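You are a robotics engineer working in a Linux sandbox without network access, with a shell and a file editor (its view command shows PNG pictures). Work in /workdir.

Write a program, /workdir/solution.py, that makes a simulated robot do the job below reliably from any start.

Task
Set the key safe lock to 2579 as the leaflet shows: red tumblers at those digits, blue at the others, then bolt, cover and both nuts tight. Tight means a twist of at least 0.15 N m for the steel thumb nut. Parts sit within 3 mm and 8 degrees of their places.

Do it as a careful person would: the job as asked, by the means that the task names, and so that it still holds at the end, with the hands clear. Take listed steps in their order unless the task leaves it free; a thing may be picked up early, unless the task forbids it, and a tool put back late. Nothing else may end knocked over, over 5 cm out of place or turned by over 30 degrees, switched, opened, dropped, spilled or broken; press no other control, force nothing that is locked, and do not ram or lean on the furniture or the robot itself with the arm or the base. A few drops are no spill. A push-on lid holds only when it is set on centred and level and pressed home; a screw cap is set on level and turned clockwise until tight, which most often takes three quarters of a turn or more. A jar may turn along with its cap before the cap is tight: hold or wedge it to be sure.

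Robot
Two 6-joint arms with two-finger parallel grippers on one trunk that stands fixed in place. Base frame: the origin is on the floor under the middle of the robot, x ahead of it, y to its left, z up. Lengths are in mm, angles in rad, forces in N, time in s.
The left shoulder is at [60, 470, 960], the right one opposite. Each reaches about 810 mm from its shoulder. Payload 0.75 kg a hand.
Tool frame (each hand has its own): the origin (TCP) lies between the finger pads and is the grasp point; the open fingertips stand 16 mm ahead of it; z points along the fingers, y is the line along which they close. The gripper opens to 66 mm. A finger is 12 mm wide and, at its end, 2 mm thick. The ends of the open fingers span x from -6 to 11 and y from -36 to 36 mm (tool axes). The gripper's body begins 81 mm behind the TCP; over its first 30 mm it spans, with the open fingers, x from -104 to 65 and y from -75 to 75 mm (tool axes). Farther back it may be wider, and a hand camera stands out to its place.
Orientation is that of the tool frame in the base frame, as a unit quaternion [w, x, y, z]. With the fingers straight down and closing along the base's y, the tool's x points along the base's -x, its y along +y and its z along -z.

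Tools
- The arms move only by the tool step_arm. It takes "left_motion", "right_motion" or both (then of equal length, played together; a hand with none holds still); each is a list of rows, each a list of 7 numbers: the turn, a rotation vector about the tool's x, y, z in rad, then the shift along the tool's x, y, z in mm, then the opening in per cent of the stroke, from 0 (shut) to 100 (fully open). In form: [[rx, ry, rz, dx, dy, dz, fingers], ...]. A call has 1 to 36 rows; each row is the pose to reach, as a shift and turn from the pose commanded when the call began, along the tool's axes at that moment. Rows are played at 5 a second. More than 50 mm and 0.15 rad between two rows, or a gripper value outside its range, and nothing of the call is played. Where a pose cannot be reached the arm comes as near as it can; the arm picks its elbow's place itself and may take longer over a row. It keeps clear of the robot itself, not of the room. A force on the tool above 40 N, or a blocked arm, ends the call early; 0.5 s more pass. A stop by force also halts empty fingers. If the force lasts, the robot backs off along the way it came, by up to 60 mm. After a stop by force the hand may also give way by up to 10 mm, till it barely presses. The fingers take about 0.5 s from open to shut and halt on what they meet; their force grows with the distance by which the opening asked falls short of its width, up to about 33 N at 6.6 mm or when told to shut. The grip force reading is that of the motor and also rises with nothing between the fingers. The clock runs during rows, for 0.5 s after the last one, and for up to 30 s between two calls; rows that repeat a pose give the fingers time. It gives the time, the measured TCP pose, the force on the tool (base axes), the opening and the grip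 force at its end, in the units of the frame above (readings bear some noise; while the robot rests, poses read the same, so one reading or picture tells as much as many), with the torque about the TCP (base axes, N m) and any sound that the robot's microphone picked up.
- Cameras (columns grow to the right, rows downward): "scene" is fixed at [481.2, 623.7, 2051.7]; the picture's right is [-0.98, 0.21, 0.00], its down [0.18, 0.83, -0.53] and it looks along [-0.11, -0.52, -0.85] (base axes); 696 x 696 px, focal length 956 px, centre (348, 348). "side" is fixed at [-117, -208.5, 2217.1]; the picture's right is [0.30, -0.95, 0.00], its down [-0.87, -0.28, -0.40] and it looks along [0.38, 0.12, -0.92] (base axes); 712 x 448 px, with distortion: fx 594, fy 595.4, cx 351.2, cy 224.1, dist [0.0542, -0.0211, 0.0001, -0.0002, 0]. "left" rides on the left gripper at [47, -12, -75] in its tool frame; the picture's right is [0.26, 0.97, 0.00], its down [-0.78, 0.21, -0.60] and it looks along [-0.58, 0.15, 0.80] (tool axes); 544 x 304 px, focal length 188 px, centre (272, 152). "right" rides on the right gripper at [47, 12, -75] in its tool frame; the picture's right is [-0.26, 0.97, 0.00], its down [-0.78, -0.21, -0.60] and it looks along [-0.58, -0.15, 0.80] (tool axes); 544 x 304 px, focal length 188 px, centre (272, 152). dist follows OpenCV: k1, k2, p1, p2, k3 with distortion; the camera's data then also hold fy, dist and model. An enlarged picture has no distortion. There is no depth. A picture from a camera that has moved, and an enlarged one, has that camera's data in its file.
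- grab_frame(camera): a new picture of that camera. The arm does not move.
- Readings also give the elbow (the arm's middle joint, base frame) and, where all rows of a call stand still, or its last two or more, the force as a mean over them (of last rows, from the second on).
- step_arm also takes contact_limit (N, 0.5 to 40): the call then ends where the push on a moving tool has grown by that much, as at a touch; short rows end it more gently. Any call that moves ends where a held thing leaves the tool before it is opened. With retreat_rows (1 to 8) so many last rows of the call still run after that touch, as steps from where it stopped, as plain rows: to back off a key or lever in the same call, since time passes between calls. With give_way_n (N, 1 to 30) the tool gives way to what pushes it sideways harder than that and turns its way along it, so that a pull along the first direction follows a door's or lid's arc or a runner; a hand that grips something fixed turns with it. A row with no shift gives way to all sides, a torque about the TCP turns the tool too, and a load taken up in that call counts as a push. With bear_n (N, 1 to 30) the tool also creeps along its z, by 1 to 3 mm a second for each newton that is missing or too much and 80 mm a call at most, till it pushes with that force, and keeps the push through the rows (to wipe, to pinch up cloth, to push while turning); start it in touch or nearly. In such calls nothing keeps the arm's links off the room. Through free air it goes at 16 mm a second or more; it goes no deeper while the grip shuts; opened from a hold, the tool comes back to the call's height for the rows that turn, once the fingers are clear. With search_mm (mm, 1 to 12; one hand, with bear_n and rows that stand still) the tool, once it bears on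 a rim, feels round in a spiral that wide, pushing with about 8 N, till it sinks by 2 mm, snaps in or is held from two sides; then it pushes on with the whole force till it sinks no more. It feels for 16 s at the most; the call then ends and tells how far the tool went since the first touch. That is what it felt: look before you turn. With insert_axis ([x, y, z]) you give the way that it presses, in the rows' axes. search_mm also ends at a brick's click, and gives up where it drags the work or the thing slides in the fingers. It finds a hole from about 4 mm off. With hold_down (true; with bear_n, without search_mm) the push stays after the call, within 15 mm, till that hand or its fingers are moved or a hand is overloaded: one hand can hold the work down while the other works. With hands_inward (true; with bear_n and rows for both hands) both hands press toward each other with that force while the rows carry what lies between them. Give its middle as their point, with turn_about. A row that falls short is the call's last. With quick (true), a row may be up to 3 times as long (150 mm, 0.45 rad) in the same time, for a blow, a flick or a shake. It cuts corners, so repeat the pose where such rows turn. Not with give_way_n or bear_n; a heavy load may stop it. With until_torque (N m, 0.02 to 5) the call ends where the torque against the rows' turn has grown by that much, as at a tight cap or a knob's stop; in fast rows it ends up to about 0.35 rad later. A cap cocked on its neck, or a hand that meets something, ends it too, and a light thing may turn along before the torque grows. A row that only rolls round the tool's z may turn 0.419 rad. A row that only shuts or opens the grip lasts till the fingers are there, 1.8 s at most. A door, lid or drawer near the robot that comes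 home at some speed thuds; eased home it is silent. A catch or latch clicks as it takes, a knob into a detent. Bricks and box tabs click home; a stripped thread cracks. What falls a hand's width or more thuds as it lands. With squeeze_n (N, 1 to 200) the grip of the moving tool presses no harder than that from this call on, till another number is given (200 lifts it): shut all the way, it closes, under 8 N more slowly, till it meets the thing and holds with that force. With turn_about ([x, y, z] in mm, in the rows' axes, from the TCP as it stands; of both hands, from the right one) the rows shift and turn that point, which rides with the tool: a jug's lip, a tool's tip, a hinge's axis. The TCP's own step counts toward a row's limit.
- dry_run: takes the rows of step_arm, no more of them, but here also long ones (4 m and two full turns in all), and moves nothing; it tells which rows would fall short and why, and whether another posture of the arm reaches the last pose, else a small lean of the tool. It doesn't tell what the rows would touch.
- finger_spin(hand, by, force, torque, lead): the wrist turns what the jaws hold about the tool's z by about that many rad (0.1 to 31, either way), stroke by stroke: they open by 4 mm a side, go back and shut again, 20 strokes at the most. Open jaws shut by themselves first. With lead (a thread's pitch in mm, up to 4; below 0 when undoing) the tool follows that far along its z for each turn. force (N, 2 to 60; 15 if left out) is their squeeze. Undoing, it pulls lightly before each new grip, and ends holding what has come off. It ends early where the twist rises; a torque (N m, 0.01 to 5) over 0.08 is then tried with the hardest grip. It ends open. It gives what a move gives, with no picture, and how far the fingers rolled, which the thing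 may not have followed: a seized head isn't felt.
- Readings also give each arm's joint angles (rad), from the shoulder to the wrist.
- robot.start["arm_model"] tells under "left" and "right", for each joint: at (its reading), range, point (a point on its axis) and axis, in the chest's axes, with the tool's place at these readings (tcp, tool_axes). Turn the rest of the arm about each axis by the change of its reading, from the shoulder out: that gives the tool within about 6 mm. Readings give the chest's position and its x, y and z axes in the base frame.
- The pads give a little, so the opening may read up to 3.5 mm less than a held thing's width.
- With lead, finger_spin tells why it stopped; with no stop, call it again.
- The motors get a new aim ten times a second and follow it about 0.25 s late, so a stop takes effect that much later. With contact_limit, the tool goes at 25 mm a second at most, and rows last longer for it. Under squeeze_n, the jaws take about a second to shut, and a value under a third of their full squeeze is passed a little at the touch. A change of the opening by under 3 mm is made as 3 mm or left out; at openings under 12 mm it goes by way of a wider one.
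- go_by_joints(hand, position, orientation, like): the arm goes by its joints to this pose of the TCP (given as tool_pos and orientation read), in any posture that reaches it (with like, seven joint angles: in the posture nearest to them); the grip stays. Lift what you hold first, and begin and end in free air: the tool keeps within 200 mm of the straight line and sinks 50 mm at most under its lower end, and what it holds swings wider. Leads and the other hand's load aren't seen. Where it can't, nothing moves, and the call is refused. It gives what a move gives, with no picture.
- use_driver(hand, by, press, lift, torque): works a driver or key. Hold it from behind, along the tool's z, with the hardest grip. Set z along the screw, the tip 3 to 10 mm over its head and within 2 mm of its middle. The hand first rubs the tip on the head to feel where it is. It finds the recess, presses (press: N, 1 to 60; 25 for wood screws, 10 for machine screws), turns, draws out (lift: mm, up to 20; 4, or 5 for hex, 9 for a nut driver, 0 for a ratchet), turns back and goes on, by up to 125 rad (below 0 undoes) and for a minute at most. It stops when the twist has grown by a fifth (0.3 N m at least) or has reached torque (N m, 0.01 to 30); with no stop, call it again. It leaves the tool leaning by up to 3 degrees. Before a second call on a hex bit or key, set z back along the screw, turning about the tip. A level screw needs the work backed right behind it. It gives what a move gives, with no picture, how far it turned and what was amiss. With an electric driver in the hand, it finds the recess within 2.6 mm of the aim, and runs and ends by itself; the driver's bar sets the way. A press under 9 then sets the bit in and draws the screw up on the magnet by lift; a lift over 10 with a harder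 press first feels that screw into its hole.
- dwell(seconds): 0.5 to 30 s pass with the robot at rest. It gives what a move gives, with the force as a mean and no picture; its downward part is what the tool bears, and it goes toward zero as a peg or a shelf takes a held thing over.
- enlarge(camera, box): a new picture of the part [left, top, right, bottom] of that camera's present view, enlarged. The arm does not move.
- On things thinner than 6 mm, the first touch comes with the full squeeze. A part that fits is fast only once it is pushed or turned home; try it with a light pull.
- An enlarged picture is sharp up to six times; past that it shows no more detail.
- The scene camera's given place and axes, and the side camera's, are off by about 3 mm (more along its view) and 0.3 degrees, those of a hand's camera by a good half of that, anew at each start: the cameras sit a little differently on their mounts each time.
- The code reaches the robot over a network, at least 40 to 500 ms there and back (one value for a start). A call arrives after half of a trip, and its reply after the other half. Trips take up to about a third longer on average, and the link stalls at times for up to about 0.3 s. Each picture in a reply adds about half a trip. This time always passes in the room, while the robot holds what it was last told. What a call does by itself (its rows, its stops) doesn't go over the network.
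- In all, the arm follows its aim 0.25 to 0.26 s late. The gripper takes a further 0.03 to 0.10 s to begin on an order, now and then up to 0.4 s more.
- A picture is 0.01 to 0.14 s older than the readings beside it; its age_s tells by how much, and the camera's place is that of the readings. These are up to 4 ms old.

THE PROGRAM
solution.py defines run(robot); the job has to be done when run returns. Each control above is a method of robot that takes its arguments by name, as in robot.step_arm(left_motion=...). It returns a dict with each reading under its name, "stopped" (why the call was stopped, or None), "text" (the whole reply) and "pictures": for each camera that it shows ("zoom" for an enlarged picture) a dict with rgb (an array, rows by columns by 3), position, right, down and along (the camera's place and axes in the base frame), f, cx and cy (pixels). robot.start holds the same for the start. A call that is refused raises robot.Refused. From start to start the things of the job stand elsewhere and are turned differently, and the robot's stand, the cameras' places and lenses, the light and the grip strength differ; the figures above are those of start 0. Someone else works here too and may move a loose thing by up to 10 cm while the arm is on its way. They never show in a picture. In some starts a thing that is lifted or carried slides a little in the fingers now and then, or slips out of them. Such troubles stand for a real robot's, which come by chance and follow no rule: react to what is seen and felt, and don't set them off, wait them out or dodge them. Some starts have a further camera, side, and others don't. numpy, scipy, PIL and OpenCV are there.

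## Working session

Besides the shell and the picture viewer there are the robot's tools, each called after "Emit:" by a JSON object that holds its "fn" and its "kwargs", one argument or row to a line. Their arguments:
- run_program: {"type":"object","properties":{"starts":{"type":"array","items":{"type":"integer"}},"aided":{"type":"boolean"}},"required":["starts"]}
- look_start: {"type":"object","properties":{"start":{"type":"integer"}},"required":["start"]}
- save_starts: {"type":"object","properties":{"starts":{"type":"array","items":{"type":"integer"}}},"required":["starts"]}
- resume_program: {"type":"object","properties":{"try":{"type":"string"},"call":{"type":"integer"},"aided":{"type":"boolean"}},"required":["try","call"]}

Start 0 reads:
time: 0.0
left_tool_pos: [277.3, 85.5, 1121.9]
left_orientation: [-0.003, 0.001, 1.0, 0.005]
left_wrist_force: [-0.1, -0.4, 0.4]
left_wrist_torque: [0.02, 0.01, 0.01]
left_opening: 65.9
left_grasp_force: 0.1
left_joint angles: [1.056, 0.361, 0.0, 0.862, 0.002, 1.93, 1.054]
left_elbow: [140.0, 328.8, 1219.0]
right_tool_pos: [263.7, -120.6, 1122.8]
right_orientation: [-0.003, 0.0, 1.0, -0.005]
right_wrist_force: [0.5, 0.8, 0.0]
right_wrist_torque: [0.04, -0.01, -0.01]
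right_opening: 65.9
right_grasp_force: 0.0
right_joint angles: [1.042, 0.199, 0.0, 1.101, 0.0, 1.854, 1.042]
right_elbow: [119.0, -367.9, 1241.9]
chest position: [-0.1, 0.1, 960.0]
chest axes: [[1.0, 0.0, 0.0], [0.0, 1.0, 0.0], [0.0, 0.0, 1.0]]
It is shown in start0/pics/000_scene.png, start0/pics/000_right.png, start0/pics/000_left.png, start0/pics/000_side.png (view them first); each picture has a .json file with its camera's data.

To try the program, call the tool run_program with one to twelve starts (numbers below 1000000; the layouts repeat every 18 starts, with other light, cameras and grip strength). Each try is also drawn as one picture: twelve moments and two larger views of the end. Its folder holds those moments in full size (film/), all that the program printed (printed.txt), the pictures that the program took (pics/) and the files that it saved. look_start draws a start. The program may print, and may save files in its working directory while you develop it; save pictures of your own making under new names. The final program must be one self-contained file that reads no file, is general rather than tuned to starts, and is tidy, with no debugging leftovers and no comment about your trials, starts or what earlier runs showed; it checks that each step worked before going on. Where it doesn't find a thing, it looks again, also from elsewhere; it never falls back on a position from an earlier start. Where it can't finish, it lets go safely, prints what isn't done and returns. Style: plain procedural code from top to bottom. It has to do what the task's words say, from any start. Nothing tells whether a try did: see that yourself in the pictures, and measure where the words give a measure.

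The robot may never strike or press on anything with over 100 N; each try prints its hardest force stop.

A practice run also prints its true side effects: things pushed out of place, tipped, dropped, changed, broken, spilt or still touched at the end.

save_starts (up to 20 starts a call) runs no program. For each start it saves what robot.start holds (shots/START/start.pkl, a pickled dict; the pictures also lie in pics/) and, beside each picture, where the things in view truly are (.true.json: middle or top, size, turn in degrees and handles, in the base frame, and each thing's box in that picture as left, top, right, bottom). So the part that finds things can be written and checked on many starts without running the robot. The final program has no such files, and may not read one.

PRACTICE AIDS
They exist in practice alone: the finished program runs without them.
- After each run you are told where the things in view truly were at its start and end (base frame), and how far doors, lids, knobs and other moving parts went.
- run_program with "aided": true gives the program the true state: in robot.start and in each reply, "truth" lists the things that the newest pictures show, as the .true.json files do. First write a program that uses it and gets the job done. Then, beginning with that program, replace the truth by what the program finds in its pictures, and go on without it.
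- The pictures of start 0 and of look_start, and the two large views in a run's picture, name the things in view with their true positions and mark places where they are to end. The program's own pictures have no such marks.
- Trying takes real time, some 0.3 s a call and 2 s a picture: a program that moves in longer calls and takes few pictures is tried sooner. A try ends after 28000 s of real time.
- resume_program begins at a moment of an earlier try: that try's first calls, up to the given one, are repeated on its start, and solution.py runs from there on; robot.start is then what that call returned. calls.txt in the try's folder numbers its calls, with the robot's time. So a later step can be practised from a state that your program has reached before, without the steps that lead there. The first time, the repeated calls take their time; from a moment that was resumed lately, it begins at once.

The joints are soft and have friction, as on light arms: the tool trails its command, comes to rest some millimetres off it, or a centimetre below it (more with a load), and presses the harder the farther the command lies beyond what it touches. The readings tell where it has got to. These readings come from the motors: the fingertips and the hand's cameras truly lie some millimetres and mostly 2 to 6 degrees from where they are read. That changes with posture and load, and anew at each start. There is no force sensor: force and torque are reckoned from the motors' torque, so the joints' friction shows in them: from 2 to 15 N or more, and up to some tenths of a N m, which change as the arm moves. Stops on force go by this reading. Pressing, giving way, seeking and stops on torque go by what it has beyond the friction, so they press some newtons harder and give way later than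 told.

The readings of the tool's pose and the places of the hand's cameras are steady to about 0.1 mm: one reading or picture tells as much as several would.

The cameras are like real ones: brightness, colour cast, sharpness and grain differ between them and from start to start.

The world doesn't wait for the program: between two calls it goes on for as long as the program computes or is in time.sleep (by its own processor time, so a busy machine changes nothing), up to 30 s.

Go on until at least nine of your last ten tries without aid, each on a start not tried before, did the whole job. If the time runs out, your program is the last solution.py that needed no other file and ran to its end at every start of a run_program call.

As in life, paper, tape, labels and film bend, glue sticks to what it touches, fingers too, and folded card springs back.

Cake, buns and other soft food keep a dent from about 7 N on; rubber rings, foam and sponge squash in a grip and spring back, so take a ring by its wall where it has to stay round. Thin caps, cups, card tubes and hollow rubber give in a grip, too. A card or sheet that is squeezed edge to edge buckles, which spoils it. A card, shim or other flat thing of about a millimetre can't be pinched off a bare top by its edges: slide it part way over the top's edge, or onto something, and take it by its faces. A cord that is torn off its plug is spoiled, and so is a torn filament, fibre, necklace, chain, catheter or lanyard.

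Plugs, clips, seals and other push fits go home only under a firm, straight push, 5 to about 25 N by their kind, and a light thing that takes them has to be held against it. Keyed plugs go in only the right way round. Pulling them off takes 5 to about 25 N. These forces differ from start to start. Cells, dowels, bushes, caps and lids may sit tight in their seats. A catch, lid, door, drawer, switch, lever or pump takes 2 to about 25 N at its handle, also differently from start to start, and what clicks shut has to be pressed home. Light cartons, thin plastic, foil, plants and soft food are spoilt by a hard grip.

```bash
cd /workdir; ls -laR . | head -50; for f in start0/pics/*.json; do echo $f; cat $f; echo; done; nproc; free -g; python3 -c "import cv2, numpy, scipy; print(cv2.__version__, numpy.__version__, scipy.__version__)"
```

```text
.:
total 16
drwxr-xr-x  4 agent agent 4096 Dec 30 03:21 .
drwxr-xr-x 22 root  root  4096 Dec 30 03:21 ..
drwxr-xr-x  2 agent agent 4096 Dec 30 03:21 pics
drwxr-xr-x  3 agent agent 4096 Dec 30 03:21 start0

./pics:
total 8
drwxr-xr-x 2 agent agent 4096 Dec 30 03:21 .
drwxr-xr-x 4 agent agent 4096 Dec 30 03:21 ..

./start0:
total 12
drwxr-xr-x 3 agent agent 4096 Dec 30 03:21 .
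drwxr-xr-x 4 agent agent 4096 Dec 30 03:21 ..
drwxr-xr-x 2 agent agent 4096 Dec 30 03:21 pics

./start0/pics:
total 1708
drwxr-xr-x 2 agent agent   4096 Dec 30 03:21 .
drwxr-xr-x 3 agent agent   4096 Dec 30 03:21 ..
-rw-r--r-- 1 agent agent    195 Jan  1  1970 000_left.json
-rw-r--r-- 1 agent agent 245135 Jan  1  1970 000_left.png
-rw-r--r-- 1 agent agent    198 Jan  1  1970 000_right.json
-rw-r--r-- 1 agent agent 245111 Jan  1  1970 000_right.png
-rw-r--r-- 1 agent agent    196 Jan  1  1970 000_scene.json
-rw-r--r-- 1 agent agent 696701 Jan  1  1970 000_scene.png
-rw-r--r-- 1 agent agent    277 Jan  1  1970 000_side.json
-rw-r--r-- 1 agent agent 528404 Jan  1  1970 000_side.png
start0/pics/000_left.json
{"position": [230.7, 73.0, 1197.1], "right": [-0.2554, 0.9668, 0.0112], "down": [0.7793, 0.1989, 0.5942], "along": [0.5723, 0.1606, -0.8042], "f": 187.6, "cx": 272.0, "cy": 152.0, "age_s": 0.033}
start0/pics/000_right.json
{"position": [217.0, -108.2, 1197.9], "right": [0.255, 0.9669, -0.0108], "down": [0.7794, -0.1989, 0.5941], "along": [0.5722, -0.1599, -0.8044], "f": 187.6, "cx": 272.0, "cy": 152.0, "age_s": 0.043}
start0/pics/000_scene.json
{"position": [481.2, 623.7, 2051.7], "right": [-0.9781, 0.2081, 0.0], "down": [0.1765, 0.8297, -0.5295], "along": [-0.1102, -0.5179, -0.8483], "f": 956.1, "cx": 348.0, "cy": 348.0, "age_s": 0.095}
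start0/pics/000_side.json
{"position": [-117.0, -208.5, 2217.1], "right": [0.3017, -0.9534, 0.0], "down": [-0.8732, -0.2763, -0.4015], "along": [0.3828, 0.1211, -0.9159], "f": 594.0, "cx": 351.2, "cy": 224.1, "fy": 595.4, "dist": [0.0542, -0.0211, 0.0001, -0.0002, 0], "model": "radial", "age_s": 0.041}
2
               total        used        free      shared  buff/cache   available
Mem:               3           0           3           0           0           3
Swap:              0           0           0
4.12.0 2.3.5 1.16.1
```

View /workdir/start0/pics/000_scene.png

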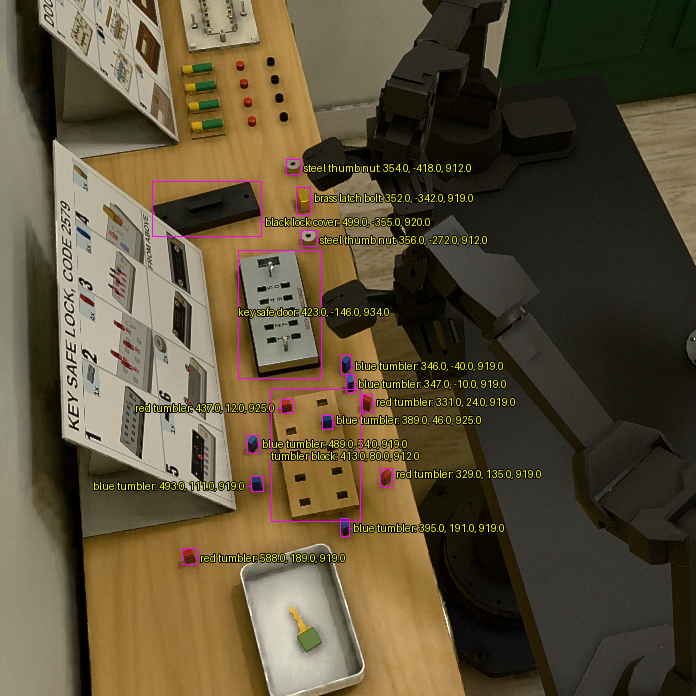

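View /workdir/start0/pics/000_right.png

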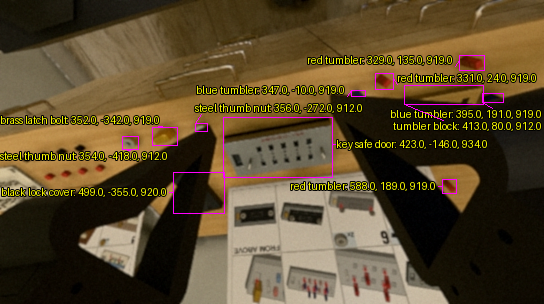

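View /workdir/start0/pics/000_left.png

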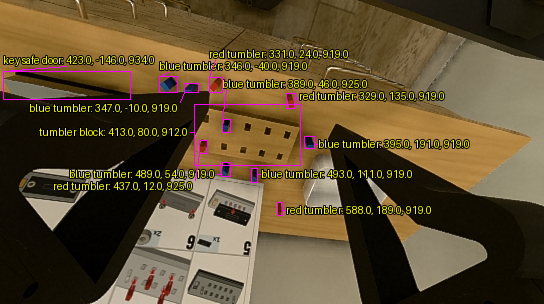

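View /workdir/start0/pics/000_side.png

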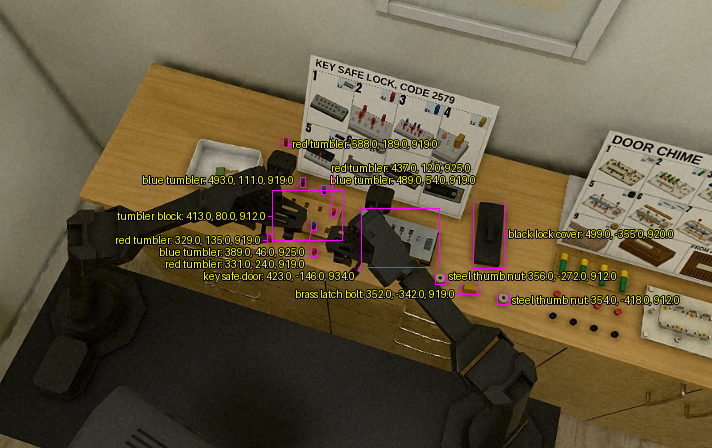

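Emit:
{"fn": "save_starts", "kwargs": {
  "starts": [0,1,2,3,4,5,6,7,8,9,10,11,12,13,14,15,16,17]
}}

```text
shots/0: start.pkl, pics/000_scene.true.json, pics/000_right.true.json, pics/000_left.true.json, pics/000_side.true.json
shots/1: start.pkl, pics/000_scene.true.json, pics/000_right.true.json, pics/000_left.true.json, pics/000_side.true.json
shots/2: start.pkl, pics/000_scene.true.json, pics/000_right.true.json, pics/000_left.true.json, pics/000_side.true.json
shots/3: start.pkl, pics/000_scene.true.json, pics/000_right.true.json, pics/000_left.true.json, pics/000_side.true.json
shots/4: start.pkl, pics/000_scene.true.json, pics/000_right.true.json, pics/000_left.true.json, pics/000_side.true.json
shots/5: start.pkl, pics/000_scene.true.json, pics/000_right.true.json, pics/000_left.true.json, pics/000_side.true.json
shots/6: start.pkl, pics/000_scene.true.json, pics/000_right.true.json, pics/000_left.true.json, pics/000_side.true.json
shots/7: start.pkl, pics/000_scene.true.json, pics/000_right.true.json, pics/000_left.true.json, pics/000_side.true.json
shots/8: start.pkl, pics/000_scene.true.json, pics/000_right.true.json, pics/000_left.true.json, pics/000_side.true.json
shots/9: start.pkl, pics/000_scene.true.json, pics/000_right.true.json, pics/000_left.true.json, pics/000_side.true.json
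shots/10: start.pkl, pics/000_scene.true.json, pics/000_right.true.json, pics/000_left.true.json, pics/000_side.true.json
shots/11: start.pkl, pics/000_scene.true.json, pics/000_right.true.json, pics/000_left.true.json, pics/000_side.true.json
shots/12: start.pkl, pics/000_scene.true.json, pics/000_right.true.json, pics/000_left.true.json, pics/000_side.true.json
shots/13: start.pkl, pics/000_scene.true.json, pics/000_right.true.json, pics/000_left.true.json, pics/000_side.true.json
shots/14: start.pkl, pics/000_scene.true.json, pics/000_right.true.json, pics/000_left.true.json, pics/000_side.true.json
shots/15: start.pkl, pics/000_scene.true.json, pics/000_right.true.json, pics/000_left.true.json, pics/000_side.true.json
shots/16: start.pkl, pics/000_scene.true.json, pics/000_right.true.json, pics/000_left.true.json, pics/000_side.true.json
shots/17: start.pkl, pics/000_scene.true.json, pics/000_right.true.json, pics/000_left.true.json, pics/000_side.true.json
```

```bash
cd /workdir; ls shots/0 shots/0/pics; cat shots/0/pics/000_scene.true.json; python3 -c "
import pickle
d=pickle.load(open('shots/0/start.pkl','rb'))
for k,v in d.items():
    if k=='pictures':
        for c,p in v.items(): print(c,{a:(b.shape if a=='rgb' else b) for a,b in p.items()})
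    else: print(k,repr(v))
"
```

```text
shots/0:
pics
start.pkl

shots/0/pics:
000_left.json
000_left.png
000_left.true.json
000_right.json
000_right.png
000_right.true.json
000_scene.json
000_scene.png
000_scene.true.json
000_side.json
000_side.png
000_side.true.json
{"time_s": 0.0, "things": [{"name": "blue tumbler", "centre": [346.0, -40.0, 919.0], "size": [8.0, 12.0, 28.0], "yaw": 130.0, "tilt": 0, "foot_top_z": [905.0, 933.0], "box": [341, 355, 351, 374]}, {"name": "red tumbler", "centre": [588.0, 189.0, 919.0], "size": [8.0, 12.0, 28.0], "yaw": 96.0, "tilt": 0, "foot_top_z": [905.0, 933.0], "box": [182, 548, 196, 564]}, {"name": "blue tumbler", "centre": [347.0, -10.0, 919.0], "size": [8.0, 12.0, 28.0], "yaw": 3.0, "tilt": 0, "foot_top_z": [905.0, 933.0], "box": [346, 374, 354, 393]}, {"name": "blue tumbler", "centre": [395.0, 191.0, 919.0], "size": [8.0, 12.0, 28.0], "yaw": -167.0, "tilt": 0, "foot_top_z": [905.0, 933.0], "box": [340, 518, 349, 536]}, {"name": "red tumbler", "centre": [329.0, 135.0, 919.0], "size": [8.0, 12.0, 28.0], "yaw": -61.0, "tilt": 0, "foot_top_z": [905.0, 933.0], "box": [380, 468, 392, 486]}, {"name": "blue tumbler", "centre": [489.0, 54.0, 919.0], "size": [8.0, 12.0, 28.0], "yaw": 137.0, "tilt": 0, "foot_top_z": [905.0, 933.0], "box": [247, 435, 258, 453]}, {"name": "red tumbler", "centre": [437.0, 12.0, 925.0], "size": [8.0, 12.0, 28.0], "yaw": -90.0, "tilt": 0, "foot_top_z": [911.0, 939.0], "box": [281, 399, 292, 413]}, {"name": "blue tumbler", "centre": [389.0, 46.0, 925.0], "size": [8.0, 12.0, 28.0], "yaw": -90.0, "tilt": 0, "foot_top_z": [911.0, 939.0], "box": [322, 415, 332, 429]}, {"name": "red tumbler", "centre": [331.0, 24.0, 919.0], "size": [8.0, 12.0, 28.0], "yaw": -128.0, "tilt": 0, "foot_top_z": [905.0, 933.0], "box": [362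, 394, 372, 412]}, {"name": "blue tumbler", "centre": [493.0, 111.0, 919.0], "size": [8.0, 12.0, 28.0], "yaw": 87.0, "tilt": 0, "foot_top_z": [905.0, 933.0], "box": [251, 476, 263, 491]}, {"name": "brass latch bolt", "centre": [352.0, -342.0, 919.0], "size": [14.0, 30.0, 28.0], "yaw": 6.0, "tilt": 0, "foot_top_z": [905.0, 933.0], "box": [296, 187, 310, 214]}, {"name": "black lock cover", "centre": [499.0, -355.0, 920.0], "size": [154.0, 58.0, 30.0], "yaw": -173.0, "tilt": 0, "foot_top_z": [905.0, 935.0], "box": [152, 181, 261, 236]}, {"name": "steel thumb nut", "centre": [356.0, -272.0, 912.0], "size": [23.0, 22.0, 15.0], "yaw": 11.0, "tilt": 0, "foot_top_z": [905.0, 920.0], "box": [301, 230, 316, 246]}, {"name": "steel thumb nut", "centre": [354.0, -418.0, 912.0], "size": [23.0, 22.0, 15.0], "yaw": -100.0, "tilt": 0, "foot_top_z": [905.0, 920.0], "box": [286, 159, 300, 174]}, {"name": "tumbler block", "centre": [413.0, 80.0, 912.0], "size": [170.0, 86.0, 15.0], "yaw": -90.0, "tilt": 0, "foot_top_z": [905.0, 920.0], "box": [271, 389, 360, 521]}, {"name": "key safe door", "centre": [423.0, -146.0, 934.0], "size": [192.0, 88.0, 59.0], "yaw": -90.0, "tilt": 0, "foot_top_z": [905.0, 964.0], "box": [238, 250, 321, 378]}]}stopped None
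text 'time: 0.0\nleft_tool_pos: [277.3, 85.5, 1121.9]\nleft_orientation: [-0.003, 0.001, 1.0, 0.005]\nleft_wrist_force: [-0.1, -0.4, 0.4]\nleft_wrist_torque: [0.02, 0.01, 0.01]\nleft_opening: 65.9\nleft_grasp_force: 0.1\nleft_joint angles: [1.056, 0.361, 0.0, 0.862, 0.002, 1.93, 1.054]\nleft_elbow: [140.0, 328.8, 1219.0]\nright_tool_pos: [263.7, -120.6, 1122.8]\nright_orientation: [-0.003, 0.0, 1.0, -0.005]\nright_wrist_force: [0.5, 0.8, 0.0]\nright_wrist_torque: [0.04, -0.01, -0.01]\nright_opening: 65.9\nright_grasp_force: 0.0\nright_joint angles: [1.042, 0.199, 0.0, 1.101, 0.0, 1.854, 1.042]\nright_elbow: [119.0, -367.9, 1241.9]\nchest position: [-0.1, 0.1, 960.0]\nchest axes: [[1.0, 0.0, 0.0], [0.0, 1.0, 0.0], [0.0, 0.0, 1.0]]'
time 0.0
left_tool_pos [277.3, 85.5, 1121.9]
left_orientation [-0.003, 0.001, 1.0, 0.005]
left_wrist_force [-0.1, -0.4, 0.4]
left_wrist_torque [0.02, 0.01, 0.01]
left_opening 65.9
left_grasp_force 0.1
left_joint angles [1.056, 0.361, 0.0, 0.862, 0.002, 1.93, 1.054]
left_elbow [140.0, 328.8, 1219.0]
right_tool_pos [263.7, -120.6, 1122.8]
right_orientation [-0.003, 0.0, 1.0, -0.005]
right_wrist_force [0.5, 0.8, 0.0]
right_wrist_torque [0.04, -0.01, -0.01]
right_opening 65.9
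right_grasp_force 0.0
right_joint angles [1.042, 0.199, 0.0, 1.101, 0.0, 1.854, 1.042]
right_elbow [119.0, -367.9, 1241.9]
chest position [-0.1, 0.1, 960.0]
chest axes [[1.0, 0.0, 0.0], [0.0, 1.0, 0.0], [0.0, 0.0, 1.0]]
scene {'position': array([ 481.2,  623.7, 2051.7]), 'right': array([-0.9781,  0.2081,  0.    ]), 'down': array([ 0.1765,  0.8297, -0.5295]), 'along': array([-0.1102, -0.5179, -0.8483]), 'f': 956.1, 'cx': 348.0, 'cy': 348.0, 'age_s': 0.095, 'rgb': (696, 696, 3)}
right {'position': array([ 217. , -108.2, 1197.9]), 'right': array([ 0.255 ,  0.9669, -0.0108]), 'down': array([ 0.7794, -0.1989,  0.5941]), 'along': array([ 0.5722, -0.1599, -0.8044]), 'f': 187.6, 'cx': 272.0, 'cy': 152.0, 'age_s': 0.043, 'rgb': (304, 544, 3)}
left {'position': array([ 230.7,   73. , 1197.1]), 'right': array([-0.2554,  0.9668,  0.0112]), 'down': array([0.7793, 0.1989, 0.5942]), 'along': array([ 0.5723,  0.1606, -0.8042]), 'f': 187.6, 'cx': 272.0, 'cy': 152.0, 'age_s': 0.033, 'rgb': (304, 544, 3)}
side {'position': array([-117. , -208.5, 2217.1]), 'right': array([ 0.3017, -0.9534,  0.    ]), 'down': array([-0.8732, -0.2763, -0.4015]), 'along': array([ 0.3828,  0.1211, -0.9159]), 'f': 594.0, 'cx': 351.2, 'cy': 224.1, 'fy': 595.4, 'dist': array([ 0.0542, -0.0211,  0.0001, -0.0002,  0.    ]), 'model': 'radial', 'age_s': 0.041, 'rgb': (448, 712, 3)}
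arm_model {'left': {'at': [1.05627, 0.36181, 0.0, 0.86149, 0.00087, 1.92981, 1.0547], 'range': [[-3.05433, 3.05433], [-1.81514, 1.22173], [0.0, 0.0], [0.03491, 3.10669], [-3.05433, 3.05433], [-1.8326, 2.19911], [-3.05433, 3.05433]], 'point': [[60.0, 470.0, -48.1], [60.0, 470.0, 0.0], [60.0, 470.0, 0.0], [139.7, 329.1, 259.5], [232.2, 165.4, 327.6], [278.5, 83.5, 361.6], [277.8, 84.5, 256.9]], 'axis': [[0.0, 0.0, -1.0], [0.8705, 0.4922, 0.0], [0.0, 0.0, 0.0], [0.8705, 0.4922, 0.0], [-0.4628, 0.8185, -0.3405], [0.8706, 0.4919, -0.0009], [0.0064, -0.0096, 0.9999]], 'slides': [False, False, False, False, False, False, False], 'tcp': [277.3, 85.5, 161.9], 'tool_axes': [[-1.0, 0.0011, 0.0056], [0.0011, 1.0, 0.0096], [-0.0056, 0.0096, -0.9999]]}, 'right': {'at': [1.04266, 0.19914, 0.0, 1.1013, 0.00052, 1.85319, 1.04126], 'range': [[-3.05433, 3.05433], [-1.81514, 1.22173], [0.0, 0.0], [0.03491, 3.10669], [-3.05433, 3.05433], [-1.8326, 2.19911], [-3.05433, 3.05433]], 'point': [[60.0, -470.0, -48.0], [60.0, -470.0, 0.0], [60.0, -470.0, 0.0], [119.3, -368.3, 282.3], [216.5, -201.8, 335.7], [265.0, -118.6, 362.4], [264.3, -119.7, 257.7]], 'axis': [[0.0, 0.0, 1.0], [-0.8637, 0.5039, 0.0], [0.0, 0.0, 0.0], [-0.8637, 0.5039, 0.0], [0.4856, 0.8324, 0.2671], [-0.8638, 0.5038, 0.0006], [-0.0065, -0.0101, -0.9999]], 'slides': [False, False, False, False, False, False, False], 'tcp': [263.8, -120.6, 162.7], 'tool_axes': [[-1.0, -0.0007, 0.0057], [-0.0008, 0.9999, -0.0101], [-0.0057, -0.0101, -0.9999]]}}
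```

```bash
cd /workdir; mkdir -p v; cat > tools_montage.py <<'E'
import pickle, numpy as np, cv2, json
from PIL import Image
ims=[]
for s in range(18):
    d=pickle.load(open(f'shots/{s}/start.pkl','rb'))
    p=d['pictures']
    print(s,{c:(p[c]['rgb'].shape[:2],round(p[c]['f'])) for c in p}, p['scene']['position'], d['left_tool_pos'], d['right_tool_pos'], d['chest position'], d['arm_model']['left']['point'][1], d['arm_model']['right']['point'][1])
    im=p['scene']['rgb']
    im=cv2.resize(im,(640,int(640*im.shape[0]/im.shape[1])))
    c=np.zeros((640,640,3),np.uint8); c[:min(640,im.shape[0])]=im[:640]
    cv2.putText(c,str(s),(10,30),0,1,(255,255,0),2)
    ims.append(c)
for k in range(3):
    Image.fromarray(np.vstack([np.hstack(ims[k*6:k*6+3]),np.hstack(ims[k*6+3:k*6+6])])).save(f'v/m{k}.png')
E
python3 tools_montage.py
```

```text
0 {'scene': ((696, 696), 956), 'right': ((304, 544), 188), 'left': ((304, 544), 188), 'side': ((448, 712), 594)} [ 481.2  623.7 2051.7] [277.3, 85.5, 1121.9] [263.7, -120.6, 1122.8] [-0.1, 0.1, 960.0] [60.0, 470.0, 0.0] [60.0, -470.0, 0.0]
1 {'scene': ((696, 696), 956), 'right': ((304, 544), 188), 'left': ((304, 544), 188), 'side': ((448, 712), 594)} [ 566.4  751.2 1838.4] [276.5, 88.5, 1121.9] [296.9, -193.9, 1122.6] [-0.1, 0.1, 960.2] [60.0, 470.0, 0.0] [60.0, -470.0, 0.0]
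2 {'scene': ((696, 696), 859), 'right': ((304, 544), 188), 'left': ((304, 544), 188), 'side': ((448, 712), 594)} [ 383.2  411.5 1809. ] [274.2, 96.4, 1122.0] [270.6, -104.8, 1122.1] [-0.1, 0.0, 960.0] [60.0, 470.0, 0.0] [60.0, -470.0, 0.0]
3 {'scene': ((696, 696), 956), 'right': ((304, 544), 188), 'left': ((304, 544), 188), 'side': ((448, 712), 580)} [-179.2  392.  1603.2] [262.3, 124.3, 1122.6] [267.0, -113.1, 1122.0] [-0.1, 0.1, 959.9] [60.0, 470.0, 0.0] [60.0, -470.0, 0.0]
4 {'scene': ((696, 696), 741), 'right': ((304, 544), 188), 'left': ((304, 544), 188), 'side': ((448, 712), 594)} [ 509.8 -678.2 1650.4] [289.9, 203.8, 1148.1] [277.9, -82.8, 1122.3] [0.1, -0.0, 959.9] [60.0, 470.0, 0.0] [60.0, -470.0, 0.0]
5 {'scene': ((696, 696), 729), 'right': ((304, 544), 188), 'left': ((304, 544), 188), 'side': ((448, 712), 594)} [ 514.7  544.9 1736.3] [280.7, 217.2, 1153.3] [286.0, -50.8, 1121.3] [-0.1, -0.1, 960.2] [60.0, 470.0, 0.0] [60.0, -470.0, 0.0]
6 {'scene': ((696, 696), 956), 'right': ((304, 544), 188), 'left': ((304, 544), 188), 'side': ((448, 712), 594)} [  541.6 -1074.2  1821.5] [278.6, 81.4, 1121.8] [303.4, -182.5, 1123.0] [0.0, -0.2, 959.9] [60.0, 470.0, 0.0] [60.0, -470.0, 0.0]
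7 {'scene': ((696, 696), 773), 'right': ((304, 544), 188), 'left': ((304, 544), 188), 'side': ((448, 712), 594)} [ 538.9  604.9 1539.9] [265.8, 116.3, 1122.5] [313.3, -165.2, 1122.6] [0.1, -0.1, 960.0] [60.0, 470.0, 0.0] [60.0, -470.0, 0.0]
8 {'scene': ((696, 696), 762), 'right': ((304, 544), 188), 'left': ((304, 544), 188), 'side': ((448, 712), 483)} [-129.7 -505.4 1788.2] [324.6, 336.8, 1123.8] [300.8, -470.5, 1158.2] [-0.1, -0.2, 960.0] [60.0, 470.0, 0.0] [60.0, -470.0, 0.0]
9 {'scene': ((696, 696), 926), 'right': ((304, 544), 188), 'left': ((304, 544), 188), 'side': ((448, 712), 594)} [-186.9  336.4 1604.1] [280.2, 77.6, 1122.3] [305.0, -179.9, 1122.9] [0.1, -0.1, 960.1] [60.0, 470.0, 0.0] [60.0, -470.0, 0.0]
10 {'scene': ((696, 696), 956), 'right': ((304, 544), 188), 'left': ((304, 544), 188), 'side': ((448, 712), 594)} [-418.2 -801.2 1879.2] [396.9, 469.5, 1117.4] [326.4, -262.5, 1122.8] [-0.0, -0.2, 960.1] [60.0, 470.0, 0.0] [60.0, -470.0, 0.0]
11 {'scene': ((696, 696), 956), 'right': ((304, 544), 188), 'left': ((304, 544), 188), 'side': ((448, 712), 532)} [-501.   503.2 1704.4] [286.6, 48.6, 1121.4] [267.3, -233.1, 1162.9] [-0.0, -0.1, 960.1] [60.0, 470.0, 0.0] [60.0, -470.0, 0.0]
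12 {'scene': ((696, 696), 720), 'right': ((304, 544), 188), 'left': ((304, 544), 188), 'side': ((448, 712), 594)} [ 344.1 -829.7 1661.7] [284.1, 60.6, 1121.2] [255.2, -137.6, 1148.2] [0.0, 0.0, 960.0] [60.0, 470.0, 0.0] [60.0, -470.0, 0.0]
13 {'scene': ((696, 696), 956), 'right': ((304, 544), 188), 'left': ((304, 544), 188), 'side': ((448, 712), 525)} [  468.5 -1037.4  1862.8] [302.9, 184.6, 1123.6] [279.0, -79.9, 1121.9] [-0.1, -0.0, 960.1] [60.0, 470.0, 0.0] [60.0, -470.0, 0.0]
14 {'scene': ((696, 696), 956), 'right': ((304, 544), 188), 'left': ((304, 544), 188), 'side': ((448, 712), 594)} [  540.5 -1124.6  1714.5] [274.4, 95.8, 1121.4] [297.1, -193.2, 1156.7] [0.0, -0.1, 960.1] [60.0, 470.0, 0.0] [60.0, -470.0, 0.0]
15 {'scene': ((696, 696), 956), 'right': ((304, 544), 188), 'left': ((304, 544), 188), 'side': ((448, 712), 569)} [-166.4  505.1 1810.3] [397.0, 469.2, 1119.8] [295.1, -351.1, 1124.2] [-0.0, -0.2, 960.0] [60.0, 470.0, 0.0] [60.0, -470.0, 0.0]
16 {'scene': ((696, 696), 878), 'right': ((304, 544), 188), 'left': ((304, 544), 188), 'side': ((448, 712), 594)} [ 533.2  557.9 1561.8] [273.1, 99.2, 1122.0] [313.2, -165.8, 1123.0] [-0.1, 0.2, 960.0] [60.0, 470.0, 0.0] [60.0, -470.0, 0.0]
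17 {'scene': ((696, 696), 956), 'right': ((304, 544), 188), 'left': ((304, 544), 188), 'side': ((448, 712), 551)} [  232.7 -1185.4  1689.3] [266.2, 116.0, 1122.7] [265.6, -117.9, 1122.9] [-0.2, 0.2, 960.0] [60.0, 470.0, 0.0] [60.0, -470.0, 0.0]
```

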